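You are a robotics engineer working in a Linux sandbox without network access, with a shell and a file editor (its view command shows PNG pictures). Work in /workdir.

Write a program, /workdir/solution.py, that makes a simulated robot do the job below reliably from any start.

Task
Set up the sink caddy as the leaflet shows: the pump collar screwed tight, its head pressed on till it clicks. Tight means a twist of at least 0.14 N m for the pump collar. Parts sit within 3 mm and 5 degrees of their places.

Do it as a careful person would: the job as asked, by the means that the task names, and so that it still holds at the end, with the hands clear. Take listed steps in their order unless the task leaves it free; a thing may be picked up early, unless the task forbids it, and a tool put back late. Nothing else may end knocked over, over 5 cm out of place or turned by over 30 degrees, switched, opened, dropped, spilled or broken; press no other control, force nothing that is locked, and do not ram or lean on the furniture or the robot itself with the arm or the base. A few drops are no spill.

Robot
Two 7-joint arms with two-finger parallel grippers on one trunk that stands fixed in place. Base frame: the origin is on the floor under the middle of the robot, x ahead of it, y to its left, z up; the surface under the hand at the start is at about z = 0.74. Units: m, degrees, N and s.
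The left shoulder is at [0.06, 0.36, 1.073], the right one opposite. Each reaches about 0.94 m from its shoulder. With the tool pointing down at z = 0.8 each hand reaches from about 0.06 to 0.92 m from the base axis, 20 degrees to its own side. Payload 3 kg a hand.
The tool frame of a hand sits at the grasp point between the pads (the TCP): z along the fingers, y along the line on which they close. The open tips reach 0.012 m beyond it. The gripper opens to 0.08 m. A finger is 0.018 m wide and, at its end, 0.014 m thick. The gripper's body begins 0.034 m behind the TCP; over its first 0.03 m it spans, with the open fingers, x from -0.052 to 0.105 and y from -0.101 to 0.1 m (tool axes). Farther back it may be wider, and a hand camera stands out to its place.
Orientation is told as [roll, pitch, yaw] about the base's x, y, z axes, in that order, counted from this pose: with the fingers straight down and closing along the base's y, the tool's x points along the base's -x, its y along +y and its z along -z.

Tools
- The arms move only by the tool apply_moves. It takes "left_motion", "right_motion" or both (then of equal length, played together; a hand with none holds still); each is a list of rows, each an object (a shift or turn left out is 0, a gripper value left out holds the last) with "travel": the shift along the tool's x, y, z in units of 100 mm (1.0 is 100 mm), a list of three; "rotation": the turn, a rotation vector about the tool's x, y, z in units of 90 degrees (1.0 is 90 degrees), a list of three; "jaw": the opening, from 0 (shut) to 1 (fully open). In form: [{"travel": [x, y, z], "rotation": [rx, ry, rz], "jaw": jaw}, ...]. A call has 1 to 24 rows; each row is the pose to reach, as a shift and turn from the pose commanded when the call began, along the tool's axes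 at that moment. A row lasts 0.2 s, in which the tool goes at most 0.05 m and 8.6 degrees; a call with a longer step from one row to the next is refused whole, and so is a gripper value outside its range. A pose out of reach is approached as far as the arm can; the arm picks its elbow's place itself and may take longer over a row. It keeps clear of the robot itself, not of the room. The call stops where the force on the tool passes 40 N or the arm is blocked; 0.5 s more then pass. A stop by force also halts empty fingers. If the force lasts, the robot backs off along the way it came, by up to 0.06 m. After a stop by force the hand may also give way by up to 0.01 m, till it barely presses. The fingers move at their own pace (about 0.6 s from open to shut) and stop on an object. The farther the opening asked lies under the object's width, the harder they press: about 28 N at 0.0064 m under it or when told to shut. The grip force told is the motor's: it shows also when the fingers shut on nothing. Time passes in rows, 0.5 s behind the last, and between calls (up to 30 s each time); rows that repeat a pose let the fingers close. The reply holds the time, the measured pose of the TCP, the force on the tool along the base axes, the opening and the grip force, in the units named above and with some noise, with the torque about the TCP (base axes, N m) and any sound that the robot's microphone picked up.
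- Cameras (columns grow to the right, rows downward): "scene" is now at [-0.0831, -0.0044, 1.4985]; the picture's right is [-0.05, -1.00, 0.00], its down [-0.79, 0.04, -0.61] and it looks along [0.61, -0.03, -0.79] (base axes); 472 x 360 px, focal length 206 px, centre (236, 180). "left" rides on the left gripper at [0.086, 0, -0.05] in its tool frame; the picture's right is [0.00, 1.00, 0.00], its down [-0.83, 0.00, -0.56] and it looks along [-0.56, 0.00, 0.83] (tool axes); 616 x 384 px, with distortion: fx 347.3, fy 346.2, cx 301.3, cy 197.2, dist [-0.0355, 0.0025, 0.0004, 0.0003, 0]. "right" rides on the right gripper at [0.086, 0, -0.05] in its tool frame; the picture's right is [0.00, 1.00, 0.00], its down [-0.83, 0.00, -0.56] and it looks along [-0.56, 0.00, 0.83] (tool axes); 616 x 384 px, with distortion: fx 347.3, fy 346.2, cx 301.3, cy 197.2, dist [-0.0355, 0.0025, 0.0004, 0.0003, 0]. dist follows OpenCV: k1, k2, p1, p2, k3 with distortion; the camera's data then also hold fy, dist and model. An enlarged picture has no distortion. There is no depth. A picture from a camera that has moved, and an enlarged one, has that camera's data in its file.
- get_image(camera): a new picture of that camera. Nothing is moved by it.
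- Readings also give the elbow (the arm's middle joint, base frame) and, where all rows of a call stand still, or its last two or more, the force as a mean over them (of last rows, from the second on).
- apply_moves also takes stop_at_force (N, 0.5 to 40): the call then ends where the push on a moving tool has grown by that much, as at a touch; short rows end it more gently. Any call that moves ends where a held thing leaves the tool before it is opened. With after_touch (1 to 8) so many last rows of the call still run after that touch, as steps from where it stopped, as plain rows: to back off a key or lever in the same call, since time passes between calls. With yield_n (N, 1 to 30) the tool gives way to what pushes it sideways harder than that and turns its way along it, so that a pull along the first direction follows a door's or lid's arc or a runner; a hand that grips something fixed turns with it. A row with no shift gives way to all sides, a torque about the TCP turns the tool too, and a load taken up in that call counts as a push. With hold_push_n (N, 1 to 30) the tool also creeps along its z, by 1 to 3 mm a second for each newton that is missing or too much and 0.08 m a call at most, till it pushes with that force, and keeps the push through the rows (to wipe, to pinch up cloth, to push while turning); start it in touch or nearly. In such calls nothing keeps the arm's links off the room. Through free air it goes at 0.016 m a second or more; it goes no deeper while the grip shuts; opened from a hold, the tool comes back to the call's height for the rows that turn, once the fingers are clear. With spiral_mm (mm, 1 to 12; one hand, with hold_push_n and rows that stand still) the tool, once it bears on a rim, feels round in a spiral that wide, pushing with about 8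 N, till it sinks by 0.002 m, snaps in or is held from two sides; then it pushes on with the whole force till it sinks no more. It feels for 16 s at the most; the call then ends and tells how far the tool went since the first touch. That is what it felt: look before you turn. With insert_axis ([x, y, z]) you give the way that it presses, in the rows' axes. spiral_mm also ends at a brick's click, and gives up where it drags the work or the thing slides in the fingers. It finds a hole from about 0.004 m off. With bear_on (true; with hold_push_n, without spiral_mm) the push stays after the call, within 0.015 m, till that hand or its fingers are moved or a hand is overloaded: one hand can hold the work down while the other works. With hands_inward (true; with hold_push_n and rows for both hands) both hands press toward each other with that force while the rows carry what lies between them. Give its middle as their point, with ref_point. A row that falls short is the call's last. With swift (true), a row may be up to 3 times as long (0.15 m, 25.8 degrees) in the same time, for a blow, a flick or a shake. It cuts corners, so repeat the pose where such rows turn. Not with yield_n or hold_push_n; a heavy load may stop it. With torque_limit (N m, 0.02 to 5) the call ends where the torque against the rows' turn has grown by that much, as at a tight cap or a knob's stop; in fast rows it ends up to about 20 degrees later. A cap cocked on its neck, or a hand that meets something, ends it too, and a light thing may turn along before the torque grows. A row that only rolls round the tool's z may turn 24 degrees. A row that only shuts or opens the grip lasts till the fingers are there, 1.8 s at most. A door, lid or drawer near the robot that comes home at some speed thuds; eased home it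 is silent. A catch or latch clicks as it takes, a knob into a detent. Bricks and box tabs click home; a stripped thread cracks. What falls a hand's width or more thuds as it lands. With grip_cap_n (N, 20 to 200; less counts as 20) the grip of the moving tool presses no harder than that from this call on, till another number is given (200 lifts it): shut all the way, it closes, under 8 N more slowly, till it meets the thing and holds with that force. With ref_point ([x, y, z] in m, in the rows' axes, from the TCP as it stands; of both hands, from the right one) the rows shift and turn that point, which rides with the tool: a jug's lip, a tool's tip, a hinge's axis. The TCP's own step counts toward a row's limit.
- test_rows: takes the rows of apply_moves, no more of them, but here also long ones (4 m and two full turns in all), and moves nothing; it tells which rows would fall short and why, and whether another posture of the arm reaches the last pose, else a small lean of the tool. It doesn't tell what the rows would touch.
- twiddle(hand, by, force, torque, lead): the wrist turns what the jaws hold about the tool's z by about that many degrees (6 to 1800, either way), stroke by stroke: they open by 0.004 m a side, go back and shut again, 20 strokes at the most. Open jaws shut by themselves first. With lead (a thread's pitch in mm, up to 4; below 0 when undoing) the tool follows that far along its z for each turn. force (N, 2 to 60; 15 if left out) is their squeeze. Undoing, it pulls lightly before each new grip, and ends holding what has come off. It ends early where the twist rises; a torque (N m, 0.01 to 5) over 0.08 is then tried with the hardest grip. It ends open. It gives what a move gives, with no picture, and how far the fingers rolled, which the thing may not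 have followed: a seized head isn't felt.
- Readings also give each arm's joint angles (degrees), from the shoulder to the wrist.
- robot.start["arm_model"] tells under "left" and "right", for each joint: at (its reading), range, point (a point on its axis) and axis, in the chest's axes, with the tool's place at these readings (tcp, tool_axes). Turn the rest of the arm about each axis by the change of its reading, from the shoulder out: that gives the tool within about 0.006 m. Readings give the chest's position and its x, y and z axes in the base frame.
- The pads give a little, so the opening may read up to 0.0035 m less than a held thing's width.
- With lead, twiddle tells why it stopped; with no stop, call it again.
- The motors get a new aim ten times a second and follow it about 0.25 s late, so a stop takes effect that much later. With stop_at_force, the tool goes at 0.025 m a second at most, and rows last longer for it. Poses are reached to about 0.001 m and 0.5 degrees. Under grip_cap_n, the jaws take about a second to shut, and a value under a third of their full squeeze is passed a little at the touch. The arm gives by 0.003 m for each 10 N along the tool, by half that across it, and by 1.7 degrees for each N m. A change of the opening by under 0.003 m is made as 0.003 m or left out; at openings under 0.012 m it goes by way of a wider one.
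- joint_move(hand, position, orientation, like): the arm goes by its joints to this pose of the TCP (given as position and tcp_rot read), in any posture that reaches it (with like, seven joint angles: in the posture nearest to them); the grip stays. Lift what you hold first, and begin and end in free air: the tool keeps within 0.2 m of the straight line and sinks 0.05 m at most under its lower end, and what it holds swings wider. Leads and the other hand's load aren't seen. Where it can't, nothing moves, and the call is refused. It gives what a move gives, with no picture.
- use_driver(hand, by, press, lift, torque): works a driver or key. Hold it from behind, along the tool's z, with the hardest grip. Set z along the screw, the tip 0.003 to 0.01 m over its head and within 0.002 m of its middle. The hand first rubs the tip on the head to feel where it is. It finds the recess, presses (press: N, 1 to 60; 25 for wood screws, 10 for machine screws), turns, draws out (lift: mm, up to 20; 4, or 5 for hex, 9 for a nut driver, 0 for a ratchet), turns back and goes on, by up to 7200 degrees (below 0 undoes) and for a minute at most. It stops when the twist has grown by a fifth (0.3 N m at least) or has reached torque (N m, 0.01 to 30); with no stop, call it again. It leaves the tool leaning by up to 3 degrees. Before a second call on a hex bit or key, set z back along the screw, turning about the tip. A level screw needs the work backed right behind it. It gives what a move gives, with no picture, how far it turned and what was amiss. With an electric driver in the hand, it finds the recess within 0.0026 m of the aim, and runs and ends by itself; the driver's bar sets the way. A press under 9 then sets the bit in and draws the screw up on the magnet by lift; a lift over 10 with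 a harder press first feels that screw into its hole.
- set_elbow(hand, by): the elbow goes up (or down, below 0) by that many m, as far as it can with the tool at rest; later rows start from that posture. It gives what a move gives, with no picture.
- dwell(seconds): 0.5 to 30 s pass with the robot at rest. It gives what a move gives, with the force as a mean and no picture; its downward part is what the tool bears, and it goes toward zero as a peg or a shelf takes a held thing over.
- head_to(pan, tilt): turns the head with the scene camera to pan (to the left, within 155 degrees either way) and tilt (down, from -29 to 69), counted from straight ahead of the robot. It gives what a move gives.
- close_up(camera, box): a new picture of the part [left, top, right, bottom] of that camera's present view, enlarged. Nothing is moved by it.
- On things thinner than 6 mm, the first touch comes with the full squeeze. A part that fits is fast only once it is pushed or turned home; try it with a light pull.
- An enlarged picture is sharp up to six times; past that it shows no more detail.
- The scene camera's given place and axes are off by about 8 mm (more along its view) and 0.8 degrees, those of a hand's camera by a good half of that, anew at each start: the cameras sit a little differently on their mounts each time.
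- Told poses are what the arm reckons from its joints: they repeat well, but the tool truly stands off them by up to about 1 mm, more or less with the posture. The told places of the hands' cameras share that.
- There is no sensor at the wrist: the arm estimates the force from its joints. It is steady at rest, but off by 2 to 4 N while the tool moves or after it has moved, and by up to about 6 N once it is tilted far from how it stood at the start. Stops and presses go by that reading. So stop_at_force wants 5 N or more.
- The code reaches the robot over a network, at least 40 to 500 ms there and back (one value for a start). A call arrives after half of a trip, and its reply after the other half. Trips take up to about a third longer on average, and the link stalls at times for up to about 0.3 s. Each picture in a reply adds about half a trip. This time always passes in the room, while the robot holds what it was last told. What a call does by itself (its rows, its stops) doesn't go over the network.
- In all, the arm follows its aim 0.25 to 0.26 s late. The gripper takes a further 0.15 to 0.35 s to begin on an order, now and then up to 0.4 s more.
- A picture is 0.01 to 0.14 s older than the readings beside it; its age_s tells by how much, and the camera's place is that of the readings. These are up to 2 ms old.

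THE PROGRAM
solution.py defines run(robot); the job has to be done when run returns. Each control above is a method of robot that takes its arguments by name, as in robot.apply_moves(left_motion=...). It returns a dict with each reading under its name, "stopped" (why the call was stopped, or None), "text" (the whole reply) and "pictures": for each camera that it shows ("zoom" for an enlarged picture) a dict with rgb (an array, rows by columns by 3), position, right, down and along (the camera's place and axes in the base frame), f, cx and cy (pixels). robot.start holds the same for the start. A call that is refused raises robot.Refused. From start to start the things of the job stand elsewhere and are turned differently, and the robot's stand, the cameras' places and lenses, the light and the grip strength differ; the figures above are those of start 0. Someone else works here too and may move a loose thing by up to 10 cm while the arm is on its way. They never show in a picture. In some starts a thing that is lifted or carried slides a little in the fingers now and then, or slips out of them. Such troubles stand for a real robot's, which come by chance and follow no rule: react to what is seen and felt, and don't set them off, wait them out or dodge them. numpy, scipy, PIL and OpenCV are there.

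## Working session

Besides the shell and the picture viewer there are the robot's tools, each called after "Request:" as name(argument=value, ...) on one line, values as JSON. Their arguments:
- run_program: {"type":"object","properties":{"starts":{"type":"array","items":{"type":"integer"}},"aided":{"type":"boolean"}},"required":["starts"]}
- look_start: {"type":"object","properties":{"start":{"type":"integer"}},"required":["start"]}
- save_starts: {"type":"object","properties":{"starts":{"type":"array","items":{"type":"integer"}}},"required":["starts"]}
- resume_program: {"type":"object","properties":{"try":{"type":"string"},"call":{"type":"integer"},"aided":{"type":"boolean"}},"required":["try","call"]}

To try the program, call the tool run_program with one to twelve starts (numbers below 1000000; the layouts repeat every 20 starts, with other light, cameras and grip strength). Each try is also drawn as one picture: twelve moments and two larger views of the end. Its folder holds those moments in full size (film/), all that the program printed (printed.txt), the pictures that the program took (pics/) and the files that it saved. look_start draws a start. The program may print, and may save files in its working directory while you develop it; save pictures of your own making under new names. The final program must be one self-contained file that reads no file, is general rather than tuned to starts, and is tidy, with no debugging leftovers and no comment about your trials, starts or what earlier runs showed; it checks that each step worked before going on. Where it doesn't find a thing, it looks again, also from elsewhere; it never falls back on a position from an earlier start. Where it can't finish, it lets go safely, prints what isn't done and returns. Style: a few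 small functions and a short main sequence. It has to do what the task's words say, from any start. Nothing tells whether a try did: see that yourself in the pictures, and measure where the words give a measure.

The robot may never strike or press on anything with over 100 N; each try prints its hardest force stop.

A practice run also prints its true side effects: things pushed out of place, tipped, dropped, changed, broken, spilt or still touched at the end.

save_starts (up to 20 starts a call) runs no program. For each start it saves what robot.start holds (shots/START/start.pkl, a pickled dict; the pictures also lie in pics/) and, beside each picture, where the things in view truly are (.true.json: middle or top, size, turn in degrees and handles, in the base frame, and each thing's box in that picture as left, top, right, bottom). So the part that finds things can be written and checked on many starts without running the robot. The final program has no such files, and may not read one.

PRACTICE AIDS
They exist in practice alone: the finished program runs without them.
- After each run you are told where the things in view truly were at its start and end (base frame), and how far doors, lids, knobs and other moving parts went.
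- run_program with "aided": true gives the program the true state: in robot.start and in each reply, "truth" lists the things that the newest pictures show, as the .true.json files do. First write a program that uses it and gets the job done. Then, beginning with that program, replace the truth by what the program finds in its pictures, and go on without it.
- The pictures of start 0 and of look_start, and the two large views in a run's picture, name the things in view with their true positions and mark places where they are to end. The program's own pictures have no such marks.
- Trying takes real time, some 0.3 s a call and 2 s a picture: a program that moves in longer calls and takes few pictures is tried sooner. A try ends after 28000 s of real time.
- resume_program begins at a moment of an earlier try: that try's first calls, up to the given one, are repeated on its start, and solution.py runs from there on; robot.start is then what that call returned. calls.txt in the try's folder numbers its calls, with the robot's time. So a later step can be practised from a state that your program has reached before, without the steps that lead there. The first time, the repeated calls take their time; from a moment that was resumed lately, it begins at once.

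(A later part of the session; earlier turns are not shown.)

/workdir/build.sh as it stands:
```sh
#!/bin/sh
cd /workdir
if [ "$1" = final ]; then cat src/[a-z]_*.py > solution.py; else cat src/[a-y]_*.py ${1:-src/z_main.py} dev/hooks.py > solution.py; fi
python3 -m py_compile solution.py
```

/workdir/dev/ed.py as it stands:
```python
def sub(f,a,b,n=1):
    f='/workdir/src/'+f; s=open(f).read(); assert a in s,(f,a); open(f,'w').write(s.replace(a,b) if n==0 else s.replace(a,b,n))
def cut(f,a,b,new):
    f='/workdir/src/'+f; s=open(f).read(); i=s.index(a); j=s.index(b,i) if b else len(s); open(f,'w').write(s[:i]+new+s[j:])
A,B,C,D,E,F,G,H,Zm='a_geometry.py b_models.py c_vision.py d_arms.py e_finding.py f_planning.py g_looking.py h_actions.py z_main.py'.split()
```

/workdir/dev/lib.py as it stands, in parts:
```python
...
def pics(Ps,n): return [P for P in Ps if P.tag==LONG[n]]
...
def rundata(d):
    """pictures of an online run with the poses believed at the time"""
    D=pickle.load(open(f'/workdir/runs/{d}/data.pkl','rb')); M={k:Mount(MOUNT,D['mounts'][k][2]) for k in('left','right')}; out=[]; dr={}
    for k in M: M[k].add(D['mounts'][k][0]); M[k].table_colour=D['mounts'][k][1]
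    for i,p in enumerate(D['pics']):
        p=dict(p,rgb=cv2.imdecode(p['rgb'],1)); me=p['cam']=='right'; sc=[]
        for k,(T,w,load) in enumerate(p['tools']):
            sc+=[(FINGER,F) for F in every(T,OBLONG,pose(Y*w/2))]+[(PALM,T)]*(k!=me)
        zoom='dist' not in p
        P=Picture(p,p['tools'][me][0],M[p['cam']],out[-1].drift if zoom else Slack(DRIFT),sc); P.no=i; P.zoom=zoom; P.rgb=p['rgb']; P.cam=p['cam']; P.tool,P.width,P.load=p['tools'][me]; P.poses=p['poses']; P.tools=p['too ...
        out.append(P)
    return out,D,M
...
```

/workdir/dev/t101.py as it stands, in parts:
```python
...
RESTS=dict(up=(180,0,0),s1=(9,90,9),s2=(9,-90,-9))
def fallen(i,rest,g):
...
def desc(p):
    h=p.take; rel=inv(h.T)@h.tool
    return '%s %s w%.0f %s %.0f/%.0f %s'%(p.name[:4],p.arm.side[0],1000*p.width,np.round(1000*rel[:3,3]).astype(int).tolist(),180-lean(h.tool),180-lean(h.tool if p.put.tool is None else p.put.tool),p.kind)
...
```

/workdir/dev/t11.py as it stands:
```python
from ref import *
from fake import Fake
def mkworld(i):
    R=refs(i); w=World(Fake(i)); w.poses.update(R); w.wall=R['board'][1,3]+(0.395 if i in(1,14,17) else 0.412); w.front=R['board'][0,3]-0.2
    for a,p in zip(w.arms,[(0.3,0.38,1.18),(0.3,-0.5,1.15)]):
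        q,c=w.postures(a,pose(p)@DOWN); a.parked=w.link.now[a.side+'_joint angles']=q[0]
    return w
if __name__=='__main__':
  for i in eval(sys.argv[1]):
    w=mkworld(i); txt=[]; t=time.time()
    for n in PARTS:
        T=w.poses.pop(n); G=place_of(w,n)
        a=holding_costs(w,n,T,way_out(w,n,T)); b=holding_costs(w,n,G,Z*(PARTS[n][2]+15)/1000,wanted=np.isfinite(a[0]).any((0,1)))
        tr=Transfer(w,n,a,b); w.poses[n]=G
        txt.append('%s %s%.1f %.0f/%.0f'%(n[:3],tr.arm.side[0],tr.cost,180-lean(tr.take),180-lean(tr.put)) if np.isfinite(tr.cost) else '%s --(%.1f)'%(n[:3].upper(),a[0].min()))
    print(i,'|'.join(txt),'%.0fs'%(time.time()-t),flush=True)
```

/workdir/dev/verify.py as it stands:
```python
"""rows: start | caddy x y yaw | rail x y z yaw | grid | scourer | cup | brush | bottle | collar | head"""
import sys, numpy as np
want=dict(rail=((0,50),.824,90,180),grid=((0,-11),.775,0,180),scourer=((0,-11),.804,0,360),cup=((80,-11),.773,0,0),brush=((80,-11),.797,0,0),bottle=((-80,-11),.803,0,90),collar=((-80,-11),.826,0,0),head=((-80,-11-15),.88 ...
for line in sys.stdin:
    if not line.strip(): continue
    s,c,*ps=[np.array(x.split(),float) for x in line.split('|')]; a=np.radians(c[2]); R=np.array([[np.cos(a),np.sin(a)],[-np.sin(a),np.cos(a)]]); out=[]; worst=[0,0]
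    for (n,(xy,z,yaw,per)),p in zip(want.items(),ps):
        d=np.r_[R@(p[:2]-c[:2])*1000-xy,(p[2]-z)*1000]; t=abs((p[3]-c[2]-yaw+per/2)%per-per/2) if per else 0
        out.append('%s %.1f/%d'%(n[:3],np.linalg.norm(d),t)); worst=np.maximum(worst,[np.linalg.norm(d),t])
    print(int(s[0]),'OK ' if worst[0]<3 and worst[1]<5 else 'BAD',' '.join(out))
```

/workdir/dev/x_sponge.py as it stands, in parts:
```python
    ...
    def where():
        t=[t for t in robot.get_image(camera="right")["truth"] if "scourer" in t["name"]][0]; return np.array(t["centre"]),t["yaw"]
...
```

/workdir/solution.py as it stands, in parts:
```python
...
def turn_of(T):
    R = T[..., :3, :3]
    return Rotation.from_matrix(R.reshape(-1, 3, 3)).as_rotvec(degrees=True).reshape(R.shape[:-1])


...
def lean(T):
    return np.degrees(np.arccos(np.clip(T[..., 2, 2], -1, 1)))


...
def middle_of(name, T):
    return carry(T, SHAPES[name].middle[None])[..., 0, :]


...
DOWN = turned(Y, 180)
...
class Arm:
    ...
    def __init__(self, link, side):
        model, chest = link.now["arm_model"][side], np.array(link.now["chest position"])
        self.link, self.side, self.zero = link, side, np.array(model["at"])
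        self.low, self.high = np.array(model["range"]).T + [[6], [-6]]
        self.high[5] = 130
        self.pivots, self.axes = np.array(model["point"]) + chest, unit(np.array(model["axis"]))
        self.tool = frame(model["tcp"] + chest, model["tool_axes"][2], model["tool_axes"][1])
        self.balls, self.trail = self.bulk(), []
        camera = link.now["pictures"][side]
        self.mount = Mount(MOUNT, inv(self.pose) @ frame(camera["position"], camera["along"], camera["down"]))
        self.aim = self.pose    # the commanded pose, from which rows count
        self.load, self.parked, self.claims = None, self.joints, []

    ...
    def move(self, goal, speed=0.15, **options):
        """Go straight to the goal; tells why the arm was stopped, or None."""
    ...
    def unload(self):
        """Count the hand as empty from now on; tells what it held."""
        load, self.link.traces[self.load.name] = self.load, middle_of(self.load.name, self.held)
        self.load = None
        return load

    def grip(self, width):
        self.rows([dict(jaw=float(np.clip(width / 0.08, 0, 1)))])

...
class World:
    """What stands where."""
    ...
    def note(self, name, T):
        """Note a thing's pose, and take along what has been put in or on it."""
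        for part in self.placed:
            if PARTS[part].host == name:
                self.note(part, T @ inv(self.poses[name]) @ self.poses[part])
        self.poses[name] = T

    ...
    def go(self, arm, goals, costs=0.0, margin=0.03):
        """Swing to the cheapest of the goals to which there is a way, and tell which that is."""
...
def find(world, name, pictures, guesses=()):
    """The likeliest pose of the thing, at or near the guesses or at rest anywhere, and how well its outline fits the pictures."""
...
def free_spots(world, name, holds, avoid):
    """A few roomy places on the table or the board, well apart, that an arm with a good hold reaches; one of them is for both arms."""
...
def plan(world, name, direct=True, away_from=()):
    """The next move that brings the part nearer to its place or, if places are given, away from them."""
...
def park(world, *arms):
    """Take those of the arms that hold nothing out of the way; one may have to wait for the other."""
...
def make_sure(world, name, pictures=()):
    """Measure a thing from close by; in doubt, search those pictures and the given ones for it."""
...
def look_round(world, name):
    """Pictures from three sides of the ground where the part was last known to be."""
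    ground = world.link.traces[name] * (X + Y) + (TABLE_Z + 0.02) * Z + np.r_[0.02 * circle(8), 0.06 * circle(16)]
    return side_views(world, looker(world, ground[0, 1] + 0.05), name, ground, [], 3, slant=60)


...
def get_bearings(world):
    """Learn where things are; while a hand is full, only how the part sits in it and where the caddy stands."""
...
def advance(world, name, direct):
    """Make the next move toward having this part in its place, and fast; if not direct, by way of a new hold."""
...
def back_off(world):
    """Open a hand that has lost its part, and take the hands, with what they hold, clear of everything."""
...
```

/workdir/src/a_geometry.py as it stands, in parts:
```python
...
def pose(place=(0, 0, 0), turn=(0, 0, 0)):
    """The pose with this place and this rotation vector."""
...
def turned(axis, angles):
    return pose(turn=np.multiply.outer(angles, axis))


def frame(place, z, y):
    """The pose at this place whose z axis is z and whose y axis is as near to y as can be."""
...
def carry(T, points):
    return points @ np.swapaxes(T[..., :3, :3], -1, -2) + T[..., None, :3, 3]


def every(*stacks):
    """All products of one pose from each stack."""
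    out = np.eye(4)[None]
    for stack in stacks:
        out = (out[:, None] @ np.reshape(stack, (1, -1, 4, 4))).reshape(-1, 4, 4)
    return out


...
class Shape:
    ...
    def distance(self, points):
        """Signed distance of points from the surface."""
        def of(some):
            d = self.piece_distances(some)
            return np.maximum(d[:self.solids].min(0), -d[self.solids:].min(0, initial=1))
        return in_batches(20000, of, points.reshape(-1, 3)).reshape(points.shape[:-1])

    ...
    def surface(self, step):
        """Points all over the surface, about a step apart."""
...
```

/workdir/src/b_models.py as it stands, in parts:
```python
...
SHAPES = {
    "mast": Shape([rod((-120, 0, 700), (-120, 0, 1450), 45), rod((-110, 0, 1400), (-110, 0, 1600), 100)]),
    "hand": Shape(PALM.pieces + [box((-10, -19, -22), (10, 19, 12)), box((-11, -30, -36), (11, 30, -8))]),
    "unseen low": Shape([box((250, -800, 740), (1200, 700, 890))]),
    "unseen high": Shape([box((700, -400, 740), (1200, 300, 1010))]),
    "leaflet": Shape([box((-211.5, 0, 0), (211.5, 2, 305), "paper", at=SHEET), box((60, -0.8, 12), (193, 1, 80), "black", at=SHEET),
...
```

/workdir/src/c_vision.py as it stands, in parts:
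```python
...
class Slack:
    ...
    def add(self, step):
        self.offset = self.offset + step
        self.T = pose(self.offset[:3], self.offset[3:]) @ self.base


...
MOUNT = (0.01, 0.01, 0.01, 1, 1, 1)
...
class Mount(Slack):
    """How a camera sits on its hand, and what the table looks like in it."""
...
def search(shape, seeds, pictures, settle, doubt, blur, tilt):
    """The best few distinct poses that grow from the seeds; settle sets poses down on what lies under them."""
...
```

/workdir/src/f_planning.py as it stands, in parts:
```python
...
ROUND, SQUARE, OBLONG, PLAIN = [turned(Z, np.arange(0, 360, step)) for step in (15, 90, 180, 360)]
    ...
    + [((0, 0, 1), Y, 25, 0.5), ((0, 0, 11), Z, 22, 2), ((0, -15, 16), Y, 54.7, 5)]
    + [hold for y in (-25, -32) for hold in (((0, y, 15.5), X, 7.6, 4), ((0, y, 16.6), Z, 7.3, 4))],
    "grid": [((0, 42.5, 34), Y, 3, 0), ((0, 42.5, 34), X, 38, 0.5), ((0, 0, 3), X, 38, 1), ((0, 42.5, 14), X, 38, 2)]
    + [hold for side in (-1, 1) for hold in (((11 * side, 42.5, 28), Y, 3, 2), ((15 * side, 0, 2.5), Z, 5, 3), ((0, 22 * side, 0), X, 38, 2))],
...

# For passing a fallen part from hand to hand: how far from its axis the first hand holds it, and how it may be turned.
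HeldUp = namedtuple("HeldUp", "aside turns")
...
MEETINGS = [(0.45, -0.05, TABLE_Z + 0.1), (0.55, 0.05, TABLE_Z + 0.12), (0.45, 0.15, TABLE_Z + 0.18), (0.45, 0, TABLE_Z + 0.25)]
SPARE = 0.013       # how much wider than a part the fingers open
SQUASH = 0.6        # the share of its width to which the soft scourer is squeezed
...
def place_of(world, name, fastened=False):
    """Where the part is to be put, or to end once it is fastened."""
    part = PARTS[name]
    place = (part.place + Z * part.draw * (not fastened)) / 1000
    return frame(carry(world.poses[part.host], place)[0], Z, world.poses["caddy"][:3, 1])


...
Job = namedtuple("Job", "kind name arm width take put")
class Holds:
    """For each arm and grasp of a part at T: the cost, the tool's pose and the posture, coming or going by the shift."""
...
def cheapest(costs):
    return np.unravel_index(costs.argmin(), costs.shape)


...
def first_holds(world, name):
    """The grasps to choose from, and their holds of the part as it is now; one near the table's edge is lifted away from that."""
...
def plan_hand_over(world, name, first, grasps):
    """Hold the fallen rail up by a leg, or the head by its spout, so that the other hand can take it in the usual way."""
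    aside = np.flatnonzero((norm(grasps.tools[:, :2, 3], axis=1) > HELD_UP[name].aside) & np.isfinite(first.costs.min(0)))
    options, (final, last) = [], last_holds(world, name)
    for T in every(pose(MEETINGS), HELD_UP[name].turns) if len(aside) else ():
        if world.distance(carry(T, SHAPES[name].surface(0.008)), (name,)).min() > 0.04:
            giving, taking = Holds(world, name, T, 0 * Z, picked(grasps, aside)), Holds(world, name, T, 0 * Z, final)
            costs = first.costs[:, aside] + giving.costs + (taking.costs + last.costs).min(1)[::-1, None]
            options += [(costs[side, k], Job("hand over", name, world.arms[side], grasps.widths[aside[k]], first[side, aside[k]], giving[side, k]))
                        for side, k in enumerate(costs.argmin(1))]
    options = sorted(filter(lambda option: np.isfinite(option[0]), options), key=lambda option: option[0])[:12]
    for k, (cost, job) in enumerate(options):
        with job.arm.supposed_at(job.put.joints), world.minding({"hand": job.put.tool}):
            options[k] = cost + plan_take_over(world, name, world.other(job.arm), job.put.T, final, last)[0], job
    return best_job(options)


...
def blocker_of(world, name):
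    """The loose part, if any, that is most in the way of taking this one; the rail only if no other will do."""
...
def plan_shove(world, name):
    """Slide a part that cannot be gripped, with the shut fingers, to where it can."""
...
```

```bash
cd /workdir; cat runs/035_start8*/printed.txt; python3 dev/verify.py <<'E'
84|0.605 -0.21 -90|0.655 -0.21 0.824 0|0.594 -0.21 0.775 90|0.593 -0.21 0.804 -90|0.594 -0.29 0.773 -23|0.594 -0.29 0.797 -53|0.594 -0.13 0.803 90|0.594 -0.13 0.826 -28|0.58 -0.13 0.882 -90
85|0.594 -0.216 -83|0.644 -0.21 0.824 7|0.583 -0.217 0.775 -83|0.583 -0.216 0.804 -83|0.593 -0.297 0.773 -11|0.592 -0.296 0.797 -127|0.574 -0.138 0.803 -172|0.574 -0.138 0.826 -80|0.559 -0.14 0.882 -83
86|0.559 -0.135 -108|0.606 -0.151 0.824 -18|0.548 -0.132 0.775 -108|0.548 -0.132 0.804 -108|0.524 -0.208 0.773 -139|0.524 -0.208 0.797 46|0.573 -0.055 0.803 72|0.573 -0.055 0.826 40|0.559 -0.05 0.881 -109
87|0.562 -0.172 -59|0.605 -0.146 0.824 31|0.552 -0.178 0.775 120|0.552 -0.176 0.804 -60|0.593 -0.246 0.773 -42|0.593 -0.246 0.797 -32|0.512 -0.108 0.803 31|0.512 -0.108 0.826 7|0.499 -0.115 0.882 -62
E
```

```text
84 OK  rai 0.0/0 gri 0.0/0 sco 1.0/0 cup 0.0/0 bru 0.0/0 bot 0.0/0 col 0.0/0 hea 1.1/0
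85 OK  rai 0.4/0 gri 0.4/0 sco 1.3/0 cup 0.3/0 bru 1.1/0 bot 0.7/1 col 0.7/0 hea 0.8/0
86 OK  rai 0.8/0 gri 0.7/0 sco 0.7/0 cup 0.4/0 bru 0.4/0 bot 0.6/0 col 0.6/0 hea 1.0/1
87 OK  rai 0.3/0 gri 0.7/1 sco 1.8/1 cup 0.8/0 bru 0.8/0 bot 1.3/0 col 1.3/0 hea 1.9/3
```

View /workdir/runs/035_start87/film.png

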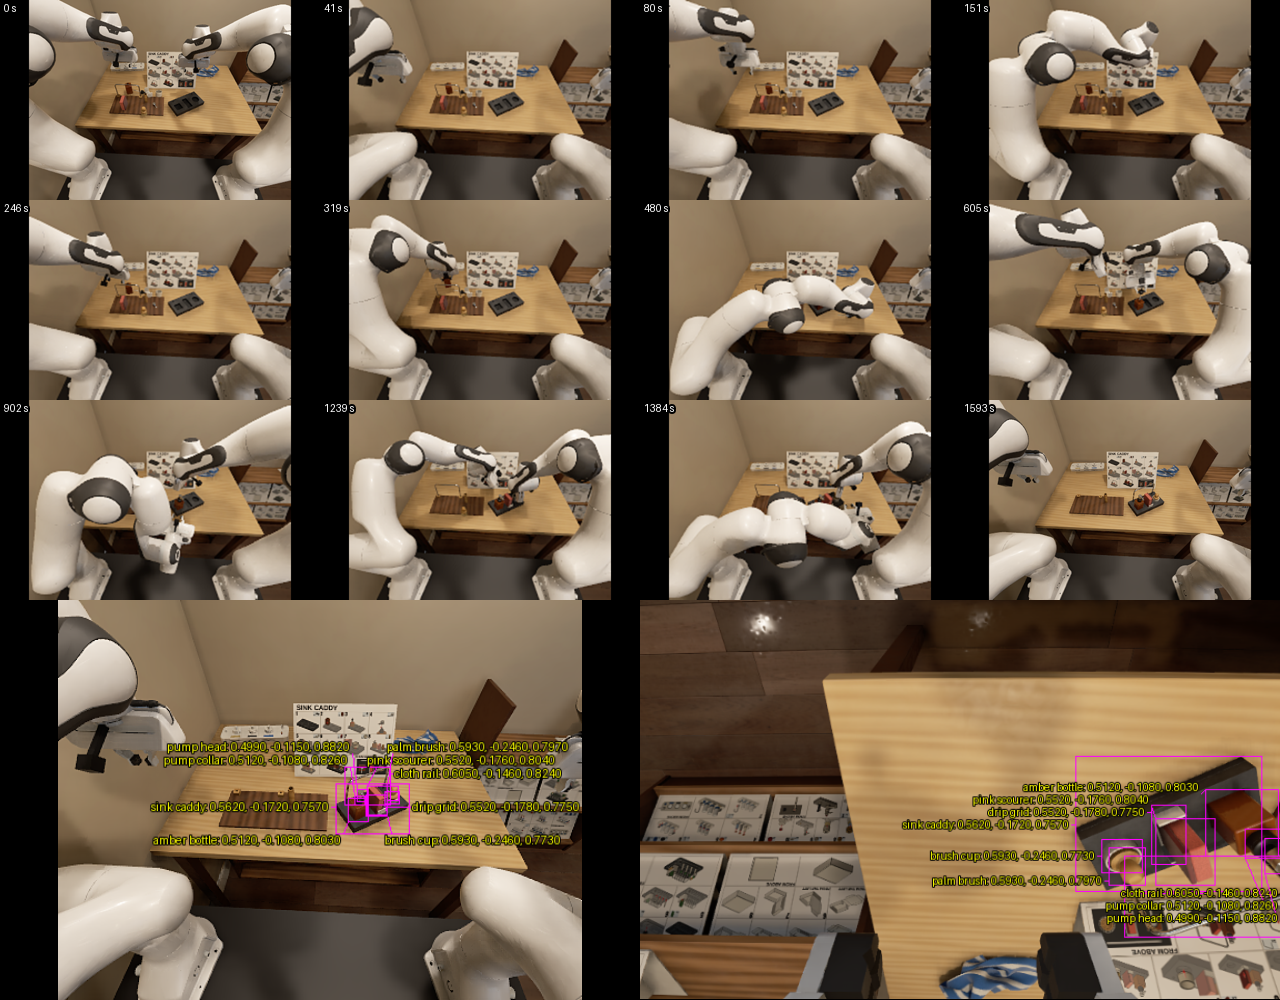

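View /workdir/dev/m.png

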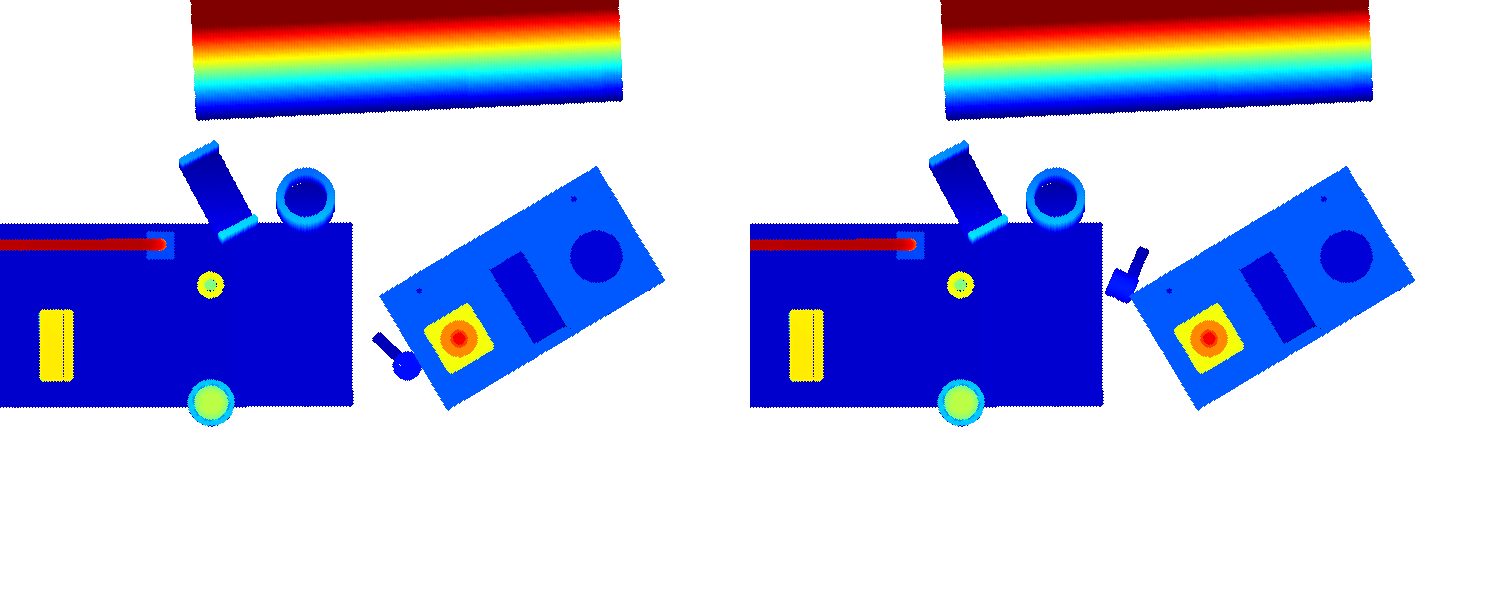

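```bash
cd /workdir; ls -ld --time-style=full-iso runs/035_* runs/034_start72 runs/034_start83 runs/033* | cut -c30-; uptime; grep -n "" runs/034_start81/calls.txt | sed -n '1,3p;700,704p' | cut -c1-200; wc -l runs/034_start81/calls.txt runs/034_start77/calls.txt; grep -nE "left the tool|stopp" runs/034_start81/calls.txt runs/034_start77/calls.txt | cut -c1-220 | head -20
```

```text
 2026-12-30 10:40:38.881759803 +0000 runs/033_start69
 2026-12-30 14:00:43.797220676 +0000 runs/034_start72
 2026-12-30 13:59:20.417224420 +0000 runs/034_start83
 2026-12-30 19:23:15.612351607 +0000 runs/035_start84
 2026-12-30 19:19:49.172360878 +0000 runs/035_start85
 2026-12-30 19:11:28.776383350 +0000 runs/035_start86
 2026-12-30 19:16:56.072368652 +0000 runs/035_start87
 20:00:57 up 1 day, 12:22,  0 users,  load average: 0.04, 0.01, 0.03
1:1 2.4 s joint_move
2:2 5.0 s joint_move
3:3 7.3 s joint_move
700:700 2086.1 s apply_moves
701:701 2088.3 s joint_move
702:702 2090.6 s joint_move
703:703 2092.0 s dwell
704:704 2092.3 s get_image
  983 runs/034_start81/calls.txt
  606 runs/034_start77/calls.txt
 1589 total
```

```bash
cd /workdir/dev; export OPENBLAS_NUM_THREADS=1; cat > p31.py <<'E'
from ed import *
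cut(F,'# For passing a fallen part','SPARE = 0.013 ','''# For passing a fallen part from hand to hand: how far from its axis the first hand holds it, and at which poses.
HeldUp = namedtuple("HeldUp", "aside poses")
HELD_UP = {"rail": HeldUp(0.07, every(pose([(0.45, -0.05, 0.84), (0.55, 0.05, 0.86), (0.45, 0.15, 0.92)]), ROUND[:12:2])),
           "head": HeldUp(0.022, every(pose([(0.54, 0, 0.91), (0.52, 0.05, 0.99)]), ROUND[::2], turned(X, np.array((-90, 0, 90)))))}
''')
sub(F,'every(pose(MEETINGS), HELD_UP[name].turns) if','HELD_UP[name].poses if')
E
python3 p31.py; cat > t103.py <<'E'
from t101 import *
def quick(w):
    g,f=first_holds(w,'head')
    if np.isinf(f.costs.min()):
        b=blocker_of(w,'head'); return 'STUCK blocker %s shove %s'%(b,bool(b in(None,'rail') and plan_shove(w,'head')))
    last=Holds(w,'head',place_of(w,'head'),0.019*Z,g); c=f.costs+last.costs; k=cheapest(c)
    sp=np.where(norm(g.tools[:,:2,3],axis=1)>0.022,f.costs,np.inf)
    return 'first %.1f spout %.1f direct %.1f '%(f.costs.min(),sp.min(),c[k])+(desc(Job('insert','head',w.arms[k[0]],g.widths[k[1]],f[k],last[k])) if np.isfinite(c[k]) else '')
if sys.argv[1]=='77':
    w=mkworld(17)
    for n in ('bottle','collar'): w.poses[n]=place_of(w,n,True); w.placed.append(n)
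    for tilt in (0,8,16):
        T=frame((0,0,0),Y,(np.cos(np.radians(tilt)),0,-np.sin(np.radians(tilt))))
        P=carry(T,SHAPES['head'].surface(0.002)); T[:3,3]=np.array((0.693,0.146,0.754))-(P.min(0)+P.max(0))/2; T[2,3]=0.7524
        w.poses['head']=T; print(77,tilt,w.distance(carry(T,SHAPES['head'].surface(0.002)),('head',)).min().round(4),quick(w),flush=True)
for i in eval(sys.argv[2]):
    for rest in RESTS:
        w=fallen(i,rest,np.random.default_rng([i,list(RESTS).index(rest),1])); print(i,rest,w.poses['head'][:3,3].round(2).tolist(),quick(w),flush=True)
E
(timeout 200 python3 t103.py 77 "range(0,6)" > o1.txt 2>&1 &) ; timeout 200 python3 t103.py - "range(10,17)" > o2.txt 2>&1; sleep 8; cat o1.txt o2.txt
```

```text
77 0 -0.0034 first 2.1 spout inf direct inf 
77 8 0.0 first 2.1 spout inf direct inf 
77 16 0.0 first 2.0 spout 4.0 direct inf 
0 up [0.44, -0.07, 0.76] first 2.7 spout 2.7 direct inf 
0 s1 [0.59, -0.1, 0.79] first 3.0 spout inf direct inf 
0 s2 [0.44, -0.06, 0.75] first 4.0 spout 4.0 direct 9.3 head r w7 [8, -23, 17] 4/90 insert
1 up [0.67, -0.03, 0.77] first 0.7 spout 2.6 direct inf 
1 s1 [0.66, -0.04, 0.75] STUCK blocker None shove False
1 s2 [0.67, -0.1, 0.75] first 2.3 spout inf direct inf 
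2 up [0.46, 0.15, 0.76] first 1.2 spout 2.6 direct inf 
2 s1 [0.5, 0.13, 0.76] first 0.9 spout inf direct inf 
2 s2 [0.55, 0.01, 0.76] first 1.5 spout 2.6 direct inf 
3 up [0.48, 0.08, 0.76] first 0.8 spout 2.6 direct inf 
3 s1 [0.44, 0.11, 0.75] first 0.9 spout 2.6 direct inf 
3 s2 [0.44, 0.08, 0.75] first 0.9 spout 3.3 direct 4.3 head r w25 [8, 0, 1] 11/90 insert
4 up [0.7, 0.15, 0.76] first 3.0 spout 5.0 direct inf 
4 s1 [0.71, 0.16, 0.75] first 3.0 spout inf direct inf 
4 s2 [0.65, 0.22, 0.76] STUCK blocker None shove False
5 up [0.73, 0.13, 0.76] first 1.1 spout inf direct inf 
5 s1 [0.78, 0.18, 0.75] first 2.3 spout 4.4 direct inf 
10 up [0.44, 0.03, 0.76] first 2.7 spout 2.7 direct inf 
10 s1 [0.41, 0.06, 0.75] first 1.6 spout inf direct inf 
10 s2 [0.41, 0.08, 0.75] first 1.0 spout inf direct 4.4 head r w25 [8, 0, 1] 11/90 insert
11 up [0.39, -0.05, 0.76] first 0.6 spout 2.6 direct inf 
11 s1 [0.46, -0.11, 0.75] first 0.9 spout inf direct inf 
11 s2 [0.39, -0.14, 0.75] first 0.8 spout 2.6 direct 4.1 head r w25 [8, 0, 1] 11/90 insert
12 up [0.7, 0.02, 0.76] first 0.7 spout 2.7 direct inf 
12 s1 [0.7, 0.11, 0.75] first 2.5 spout inf direct inf 
12 s2 [0.71, 0.13, 0.75] first 2.9 spout inf direct inf 
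13 up [0.47, 0.27, 0.76] first 2.0 spout 2.6 direct inf 
13 s1 [0.47, 0.25, 0.75] first 1.7 spout 2.5 direct inf 
13 s2 [0.52, 0.22, 0.76] first 3.4 spout inf direct inf 
14 up [0.32, 0.07, 0.76] first 0.8 spout inf direct inf 
14 s1 [0.36, 0.12, 0.75] first 3.1 spout 3.1 direct inf 
14 s2 [0.38, 0.14, 0.76] first 1.0 spout inf direct inf 
15 up [0.7, 0.16, 0.76] first 0.8 spout inf direct inf 
15 s1 [0.68, 0.2, 0.75] first 4.6 spout inf direct inf 
15 s2 [0.64, 0.17, 0.75] STUCK blocker None shove True
16 up [0.4, -0.12, 0.76] first 0.6 spout inf direct inf 
16 s1 [0.41, -0.09, 0.75] first 1.7 spout 2.6 direct inf 
16 s2 [0.4, -0.14, 0.75] first 1.6 spout 2.7 direct 7.9 head r w7 [8, -23, 17] 4/90 insert
```

```bash
cd /workdir; awk '{print $1,$2,$4}' runs/034_start81/calls.txt | awk 'NR>1{d=$2-p; if(d>25) print $0, "gap", d} {p=$2}' | tail -32; ls runs/034_start81/pics/*.png | sed 's/.*\///;s/.png//' | tr '\n' ' ' | cut -c1200-4200; for r in 028_start26 028_start31 027_start19 027_start10; do grep -E "TROUBLE the head slipped|PLAN head" runs/$r/log.txt | head -3 | cut -c1-90; done
```

```text
57 159.2 joint_move gap 32
191 475.4 apply_moves gap 32
222 567.8 apply_moves gap 31.1
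289 762.5 twiddle gap 61.2
364 975.0 joint_move gap 31.7
382 1060.6 apply_moves gap 31.3
436 1220.8 joint_move gap 32.6
464 1309.8 joint_move gap 25.9
465 1341.6 apply_moves gap 31.8
515 1491.9 joint_move gap 31.9
546 1612.3 apply_moves gap 31.1
597 1763.9 joint_move gap 31.8
633 1891.2 apply_moves gap 31.1
671 1990.5 joint_move gap 31.3
700 2086.1 apply_moves gap 31
765 2272.7 apply_moves gap 31
813 2403.4 apply_moves gap 31.1
861 2533.6 apply_moves gap 31.2
947 2736.2 joint_move gap 25.1
1_left 375_left 378_left 381_left 387_right 390_right 393_right 400_left 403_left 407_left 411_left 412_zoom 415_left 416_zoom 419_left 420_zoom 423_left 424_zoom 432_left 433_zoom 448_left 451_left 454_left 457_left 463_right 466_right 470_right 476_left 479_left 483_left 487_left 488_zoom 491_left 492_zoom 495_left 496_zoom 500_left 501_zoom 506_left 507_zoom 511_left 512_zoom 519_right 520_zoom 531_left 535_left 538_left 541_left 547_right 550_right 553_right 559_left 562_left 566_left 569_left 570_zoom 574_left 575_zoom 579_left 580_zoom 584_left 585_zoom 590_left 591_zoom 595_left 596_zoom 603_right 604_zoom 616_left 619_left 622_left 625_left 631_right 634_right 637_right 644_left 647_left 651_left 654_left 655_zoom 659_left 660_zoom 664_left 665_zoom 668_left 669_zoom 673_left 674_zoom 677_left 678_zoom 681_left 682_zoom 685_left 686_zoom 693_right 694_zoom 702_right 703_zoom 707_right 711_left 712_zoom 714_right 715_zoom 719_left 720_zoom 724_left 725_zoom 732_right 733_zoom 742_right 743_zoom 746_right 747_zoom 750_right 751_zoom 754_right 755_zoom 762_right 763_zoom 777_left 780_left 783_left 786_left 792_right 795_right 798_right 801_right 804_right 807_right 810_right 811_zoom 814_right 815_zoom 817_right 818_zoom 822_right 823_zoom 828_right 829_zoom 836_right 837_zoom 841_right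 842_zoom 850_right 851_zoom 854_right 855_zoom 858_right 859_zoom 862_right 863_zoom 867_right 868_zoom 871_right 872_zoom 877_right 878_zoom 885_right 886_zoom 890_right 891_zoom 899_right 900_zoom 903_right 904_zoom 907_right 908_zoom 911_right 912_zoom 916_right 917_zoom 920_right 921_zoom 926_right 927_zoom 934_right 935_zoom 940_right 941_zoom 949_right 950_zoom 953_right 954_zoom 957_right 958_zoom 961_right 962_zoom 966_right 967_zoom 970_right 971_zoom 976_left 979_left 982_left 985_left 988_left 994_right 997_right 
 604.7 #275 PLAN head left w 25 tilt 30/30 insert  9s
 640.6 #294 TROUBLE the head slipped out of the fingers
 762.5 #344 PLAN head right w 25 tilt 4/60 set down [0.5579, -0.35] 55s
 840.2 #387 PLAN head right w 25 tilt 0/0 insert  10s
 874.1 #406 TROUBLE the head slipped out of the fingers
 974.6 #454 PLAN head right w 25 tilt 4/60 set down [0.4379, -0.41] 49s
 864.7 #404 PLAN head left w 25 tilt 3/0 insert  11s
 897.4 #422 TROUBLE the head slipped out of the fingers
1008.3 #471 PLAN head right w 25 tilt 6/45 set down [0.5365, -0.4896] 94s
1256.0 #512 PLAN head left w 25 tilt 0/0 insert  10s
1295.0 #531 TROUBLE the head slipped out of the fingers
1437.0 #588 PLAN head right w 25 tilt 4/60 set down [0.4587, -0.41] 63s
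```

```bash
cd /workdir; cmp solution.py bak/solution_final12.py && echo "solution.py is the tested final build"; pgrep -af "t10[0-9].py"; diff -rq src bak/src12
```

```text
solution.py is the tested final build
Files src/f_planning.py and bak/src12/f_planning.py differ
Files src/h_actions.py and bak/src12/h_actions.py differ
```

```bash
cd /workdir; cat dev/x_sponge.py | head -40; echo ----; tail -30 runs/033_start69/solution.py; head -3 runs/033_start69/log.txt; echo; sed -n '336,348p' runs/028_start26/calls.txt; grep -nE "#34[0-6] " runs/028_start26/log.txt | cut -c1-140 | tail -12; sed -n '428,470p' runs/034_start81/calls.txt | tr '\n' ';'
```

```text
import numpy as np
from scipy.spatial.transform import Rotation as Ro
def run(robot):
    now=dict(robot.start); rng=np.random.default_rng(1)
    rot=lambda: Ro.from_euler("xyz",now["right_tcp_rot"],degrees=True).as_matrix()@np.diag([-1.,1,-1])
    def call(rows,**k):
        r=robot.apply_moves(right_motion=rows,**k); now.update(r); s=str(r["stopped"])
        return "" if r["stopped"] is None else "!"+s[s.find("limit at")+9:].split()[0] if "limit" in s else "L" if "left the" in s else "?"
    P=lambda: np.array(now["right_position"])
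    def where():
        t=[t for t in robot.get_image(camera="right")["truth"] if "scourer" in t["name"]][0]; return np.array(t["centre"]),t["yaw"]
    def to(p,R):
        d=rot().T@(p-P())*10; w=Ro.from_matrix(rot().T@R).as_rotvec(degrees=True)/90; n=int(max(np.linalg.norm(d)/0.25,np.linalg.norm(w)*90/7))+1
        call([dict(travel=list(d*(i+1)/n),rotation=list(w*(i+1)/n)) for i in range(n)])
    trace=[]
    def shut(widths):
        s=""; trace.clear()
        for w in widths: s+=call([dict(jaw=w/80)]); trace.append("%.0f:%.1f:%.1f"%(w,1000*now["right_gripper_width"],now["right_finger_force"]))
        if len(widths)>1 and (n<2 or s): print(n,s," ".join(trace))
        return s
    home,R0=P(),rot(); c0,y0=where(); c,y=c0,y0; up=np.array([0,0,0.045])
    ways={"steps":list(np.linspace(68,40.8,8))}; out={k:[] for k in ways}; moved={k:[] for k in ways}
    for n in range(50):
        for k,widths in ways.items():
            s=shut(widths); now.update(robot.dwell(seconds=0.5)); w,f=now["right_gripper_width"],now["right_finger_force"]
            s+="/"+shut([80]); out[k].append("%.0f%s"%(f,s.rstrip("/")))
            c1,y1=where(); moved[k].append((1000*np.linalg.norm(c1-c),abs((y1-y+180)%360-180))); far=np.linalg.norm(c1-c)>0.004 or abs((y1-y+180)%360-180)>5; c,y=c1,y1
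            if abs(c[2]-c0[2])>0.004 or np.linalg.norm(c-c0)>0.09: print("lost at",n,k,c); break
            Q=Ro.from_euler("z",(y-y0+90)%180-90,degrees=True).as_matrix(); p=c+Q@(home-c0)+rng.uniform(-1,1,3)*0.0007
            if far: to(P()+up,rot()); to(p+up,Q@R0)
            to(p,Q@R0)
        else: continue
        break
    for k in out: print(k," ".join(out[k]),"| moved",np.round(np.mean(moved[k],0),1),np.round(np.max(moved[k],0),1))
----
    rot=lambda: Ro.from_euler("xyz",now["right_tcp_rot"],degrees=True).as_matrix()@np.diag([-1.,1,-1])
    def call(rows,**k):
        r=robot.apply_moves(right_motion=rows,**k); now.update(r); s=str(r["stopped"])
        return "" if r["stopped"] is None else "!"+s[s.find("limit at")+9:].split()[0] if "limit" in s else "L" if "left the" in s else "?"
    P=lambda: np.array(now["right_position"])
    def where():
        t=[t for t in robot.get_image(camera="right")["truth"] if "scourer" in t["name"]][0]; return np.array(t["centre"]),t["yaw"]
    def to(p,R):
        d=rot().T@(p-P())*10; w=Ro.from_matrix(rot().T@R).as_rotvec(degrees=True)/90; n=int(max(np.linalg.norm(d)/0.25,np.linalg.norm(w)*90/7))+1
        call([dict(travel=list(d*(i+1)/n),rotation=list(w*(i+1)/n)) for i in range(n)])
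    trace=[]
    def shut(widths):
        s=""; trace.clear()
        for w in widths: s+=call([dict(jaw=w/80)]); trace.append("%.0f:%.1f:%.1f"%(w,1000*now["right_gripper_width"],now["right_finger_force"]))
        if len(widths)>1 and (n<2 or s): print(n,s," ".join(trace))
        return s
    home,R0=P(),rot(); c0,y0=where(); c,y=c0,y0; up=np.array([0,0,0.045])
    ways={"steps":list(np.linspace(68,40.8,8))}; out={k:[] for k in ways}; moved={k:[] for k in ways}
    for n in range(50):
        for k,widths in ways.items():
            s=shut(widths); now.update(robot.dwell(seconds=0.5)); w,f=now["right_gripper_width"],now["right_finger_force"]
            s+="/"+shut([80]); out[k].append("%.0f%s"%(f,s.rstrip("/")))
            c1,y1=where(); moved[k].append((1000*np.linalg.norm(c1-c),abs((y1-y+180)%360-180))); far=np.linalg.norm(c1-c)>0.004 or abs((y1-y+180)%360-180)>5; c,y=c1,y1
            if abs(c[2]-c0[2])>0.004 or np.linalg.norm(c-c0)>0.09: print("lost at",n,k,c); break
            Q=Ro.from_euler("z",(y-y0+90)%180-90,degrees=True).as_matrix(); p=c+Q@(home-c0)+rng.uniform(-1,1,3)*0.0007
            if far: to(P()+up,rot()); to(p+up,Q@R0)
            to(p,Q@R0)
        else: continue
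        break
    for k in out: print(k," ".join(out[k]),"| moved",np.round(np.mean(moved[k],0),1),np.round(np.max(moved[k],0),1))

336 748.1 s joint_move
337 749.4 s dwell
338 749.6 s get_image
339 750.0 s close_up
340 753.6 s joint_move
341 754.8 s dwell
342 755.1 s get_image
343 755.5 s close_up
344 762.5 s joint_move
345 794.4 s apply_moves
346 796.9 s joint_move
347 800.2 s joint_move
348 801.4 s dwell
410: 754.8 #343   fit head 112-115 0.55 d [0.0, -0.0, -0.0] [-0.1, -0.0, 0.0] at [0.6664, 0.0995, 0.7501] lean 176.5
411: 754.8 #343   fit head 112-115 0.54 d [0.4, 0.2, 0.0] [-1.5, -1.6, 2.0] at [0.6666, 0.0994, 0.7489] lean 175.5
412: 754.8 #343 HOME head False [-177.3, 53.1, -136.9] [175.1, -8.3, -9.7]
413: 754.8 #343 HOME head False [-176.8, 54.4, -138.3] [179.1, -2.1, 5.3]
414: 754.8 #343 HOME head False [-176.7, 54.6, -139.5] [175.9, -0.0, -2.9]
415: 754.8 #343   find head 0.55 [0.6664, 0.0995, 0.7501] lean 176
416: 754.8 #343 STOCK done
417: 762.5 #344     joint l 0   p [0.2998, 0.3804, 1.18] F [-1.4, 0.7, 1.3] w 0.038 0.0  
418: 762.5 #344 HOME head False [-176.8, 54.4, -138.3] [179.1, -2.1, 5.3]
419: 762.5 #344 PLAN head right w 25 tilt 4/60 set down [0.5579, -0.35] 55s
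420: 794.4 #345     apply r 1 jaw  p [0.3, -0.4999, 1.1496] F [-0.3, 0.8, -2.4] w 0.038 0.0  
421: 796.9 #346     joint r 0   p [0.6245, -0.3203, 1.1192] F [0.4, 0.4, -1.8] w 0.038 0.0  
428 1169.7 s get_image;429 1176.0 s joint_move;430 1177.4 s dwell;431 1177.7 s get_image;432 1184.5 s joint_move;433 1186.5 s joint_move;434 1187.9 s dwell;435 1188.2 s get_image;436 1220.8 s joint_move;437 1222.1 s dwell;438 1222.4 s get_image;439 1223.0 s close_up;440 1227.0 s joint_move;441 1228.3 s dwell;442 1228.7 s get_image;443 1229.2 s close_up;444 1244.0 s joint_move;445 1245.4 s dwell;446 1245.7 s get_image;447 1246.2 s close_up;448 1249.7 s joint_move;449 1252.6 s joint_move;450 1253.9 s dwell;451 1254.2 s get_image;452 1254.7 s close_up;453 1267.4 s joint_move;454 1269.4 s joint_move;455 1271.3 s joint_move;456 1272.7 s dwell;457 1273.0 s get_image;458 1273.6 s close_up;459 1279.1 s joint_move;460 1281.7 s joint_move;461 1283.1 s dwell;462 1283.4 s get_image;463 1283.9 s close_up;464 1309.8 s joint_move;465 1341.6 s apply_moves;466 1344.3 s joint_move;467 1347.1 s joint_move;468 1348.5 s dwell;469 1348.8 s get_image;470 1349.4 s close_up;head: cannot open 'runs/033_start69/log.txt' for reading: No such file or directory
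```

```bash
cd /workdir/dev; export OPENBLAS_NUM_THREADS=1; cat > p32.py <<'E'
from ed import *
sub(F,'''    + [hold for y in (-25, -32) for hold in (((0, y, 15.5), X, 7.6, 4), ((0, y, 16.6), Z, 7.3, 4))],''',
'''    + [hold for y in (-25, -32) for hold in (((0, y, 15.5), X, 7.6, 4), ((0, y, 16.6), Z, 7.3, 4))]
    + [((0, -28, 14), X, 7.6, 4.5)] + [((x, -25, 16.6), Z, 7.3, 4.5) for x in (-1.5, 1.5)],''')
E
python3 p32.py; cat > mkresume.py <<'E'
import pickle,sys,numpy as np
d,call=sys.argv[1],int(sys.argv[2]); D=pickle.load(open(f'/workdir/runs/{d}/data.pkl','rb')); P=[p for p in D['pics'] if p['call']<=call][-1]
L=lambda v: np.asarray(v).tolist()
E=dict(model={s:{k:L(v) for k,v in m.items()} for s,m in D['start']['arm_model'].items() if s in('left','right')},chest=L(D['start']['chest position']),
  mounts={s:[L(x) for x in m] for s,m in D['mounts'].items()},poses={n:L(T) for n,T in P['poses'].items() if 'unseen' not in n},wall=float(D['wall']),front=float(D['front']),placed=P['done'])
print('\n_E =',repr(E))
print(open('/workdir/dev/x_head.py').read())
E
cat > x_head.py <<'E'
class _R:
    def __init__(s, robot):
        s.robot = robot; s.start = dict(robot.start); pics = {}
        for c in ("left", "right"):
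            r = robot.get_image(camera=c); pics.update(r["pictures"]); s.start.update(r)
        s.start.update({"pictures": pics, "arm_model": _E["model"], "chest position": _E["chest"]})
    def __getattr__(s, n): return getattr(s.robot, n)
def _refind(world):
    park(world, *world.arms)
    pictures = look_round(world, "head"); old = world.poses.pop("head")
    world.poses["head"] = find(world, "head", pictures, [old])[0]
    make_sure(world, "head", pictures); park(world, *world.arms)
def _toss(world, arm, tilt):
    spot = next(free_spots(world, "head", first_holds(world, "head")[1], [])); spot = spot + 0.04 * X
    world.go(arm, every(pose(spot + 0.06 * Z), ROUND[::3], DOWN, turned(Y, tilt)), margin=0.01)
    arm.move(pose(-0.022 * Z) @ arm.aim, 0.03, stop_at_force=8)
    note("TOSS", lean(arm.held)); world.poses["head"] = arm.held; arm.unload(); arm.grip(0.06); world.link.call("dwell", seconds=1.5)
    arm.move(pose(0.08 * Z) @ arm.aim, 0.08); _refind(world)
def _run(robot):
    world = World(_R(robot)); world.poses = {n: np.array(T) for n, T in _E["poses"].items()}
    world.wall, world.front, world.placed, world.unsure = _E["wall"], _E["front"], list(_E["placed"]), set(); world.fastened.add("collar"); _n[0] = 1
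    for a in world.arms:
        off, col, base = _E["mounts"][a.side]; a.mount = Mount(MOUNT, np.array(base)); a.mount.add(np.array(off)); a.mount.table_colour = np.float32(col)
    world.link.traces["head"] = middle_of("head", world.poses["head"])
    tosses, t0, row = list(TOSSES), _tm.time(), 0
    for step in range(16):
        if "head" in world.fastened or _tm.time() - t0 > LIMIT: break
        try:
            holder = [a for a in world.arms if a.load]
            if holder and tosses and _tm.time() - t0 < LIMIT - 750:
                note("INHAND", np.round(1000 * holder[0].load.T[:3, 3], 1), np.round(turn_of(holder[0].load.T)))
                _toss(world, holder[0], tosses.pop(0)); continue
            advance(world, "head", row % 3 < 2); row = 0; note("STEP done", round(_tm.time() - t0))
        except Trouble as e:
            print(e); row += 1; back_off(world)
            with suppress(Trouble):
                if any(a.load for a in world.arms): get_bearings(world)
                elif "head" not in world.placed: _refind(world)
TOSSES, LIMIT = (-50, 50), 1900
E
cd ..; mkdir -p bak/src13 && cp src/*.py bak/src13/; ./build.sh; python3 dev/mkresume.py 028_start26 344 >> solution.py; python3 -m py_compile solution.py; python3 - <<'E'
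import re
s=open('/workdir/solution.py').read(); E=eval(re.search(r'_E = (.*)',s).group(1)); print(E['placed'],list(E['poses']),E['wall'],E['front'],[round(x,3) for r in E['poses']['head'] for x in r])
E
grep -n "class Mount" -A16 src/c_vision.py
cat > dev/t104.py <<'E'
from t101 import *
for i in range(20):
    w=mkworld(i); txt=[]
    for n in ('bottle','collar','head'):
        if n!='bottle':
            try: txt.append(desc(plan(w,n)))
            except Trouble as e: txt.append(str(e))
        w.poses[n]=place_of(w,n,True); w.placed.append(n)
    print(i,' | '.join(txt),flush=True)
E
cd dev; nohup nice -n 19 sh -c 'SRC=/workdir/bak/src12 python3 t104.py > o12.txt 2>&1; SRC=/workdir/bak/src13 python3 t104.py > o13.txt 2>&1; SRC=/workdir/bak/src13 python3 t101.py "range(8,20)" up,s1 2 > o14.txt 2>&1' > /dev/null 2>&1 &
```

```text
['bottle', 'collar'] ['mast', 'caddy', 'board', 'leaflet', 'rail', 'scourer', 'cup', 'grid', 'brush', 'bottle', 'collar', 'head'] 0.6670000000000001 0.3310000000000002 [-0.327, -0.944, -0.039, 0.654, -0.944, 0.328, -0.031, 0.104, 0.042, 0.027, -0.999, 0.762, 0.0, 0.0, 0.0, 1.0]
27:class Mount(Slack):
28-    """How a camera sits on its hand, and what the table looks like in it."""
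29-    table_colour = np.zeros(3, np.float32)
30-
31-
32-class Picture:
33-    """A picture from a hand's camera, with the solids (shape, pose) of the robot that may hide something in it.
34-
35-    The hand stands off its told pose by a drift that differs with the arm's posture.
36-    """
37-
38-    def __init__(self, data, tool, mount, drift, screens=()):
39-        self.data, self.tool, self.mount, self.drift, self.screens = data, tool, mount, drift, list(screens)
40-        self.focal = np.float32([data["f"], data.get("fy", data["f"])])
41-        self.centre = np.float32([data["cx"], data["cy"]]) - 0.5
42-        self.bend = np.float32(data.get("dist", (0, 0)))
43-        self.size = np.array(data["rgb"].shape[1::-1])
```

Request:
resume_program(try="028_start26", call=344)

```text
start 26: the program ran to its end; ended at 1164 s after 181 calls; force stops 0; side effects: none; picture: runs/036_start26/film.png
truly, at the start (base frame, m): sink caddy middle [0.559, -0.135, 0.757], turned -108.0 degrees; cloth rail middle [0.605, 0.33, 0.822], turned 0.0 degrees; drip grid middle [0.516, 0.512, 0.761], turned 111.0 degrees; pink scourer middle [0.505, 0.345, 0.797], turned -90.0 degrees; brush cup middle [0.402, 0.202, 0.759], turned -156.0 degrees; palm brush middle [0.564, 0.44, 0.79], turned -93.0 degrees; amber bottle middle [0.618, 0.084, 0.801], turned 45.0 degrees; pump collar middle [0.528, 0.058, 0.767], turned -87.0 degrees; pump head middle [0.627, 0.17, 0.763], turned 91.0 degrees; caddy parts board middle [0.535, 0.25, 0.789], turned -90.0 degrees
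truly, at the end (base frame, m): sink caddy middle [0.559, -0.135, 0.757], turned -108.0 degrees; cloth rail middle [0.605, 0.33, 0.822], turned 0.0 degrees; drip grid middle [0.516, 0.512, 0.761], turned 111.0 degrees; pink scourer middle [0.505, 0.345, 0.797], turned -90.0 degrees; brush cup middle [0.402, 0.202, 0.759], turned -156.0 degrees; palm brush middle [0.564, 0.44, 0.79], turned -93.0 degrees; amber bottle middle [0.573, -0.056, 0.803], turned 72.0 degrees; pump collar middle [0.573, -0.056, 0.826], turned 42.0 degrees; pump head middle [0.559, -0.052, 0.881], turned -108.0 degrees
no way for the right arm
```

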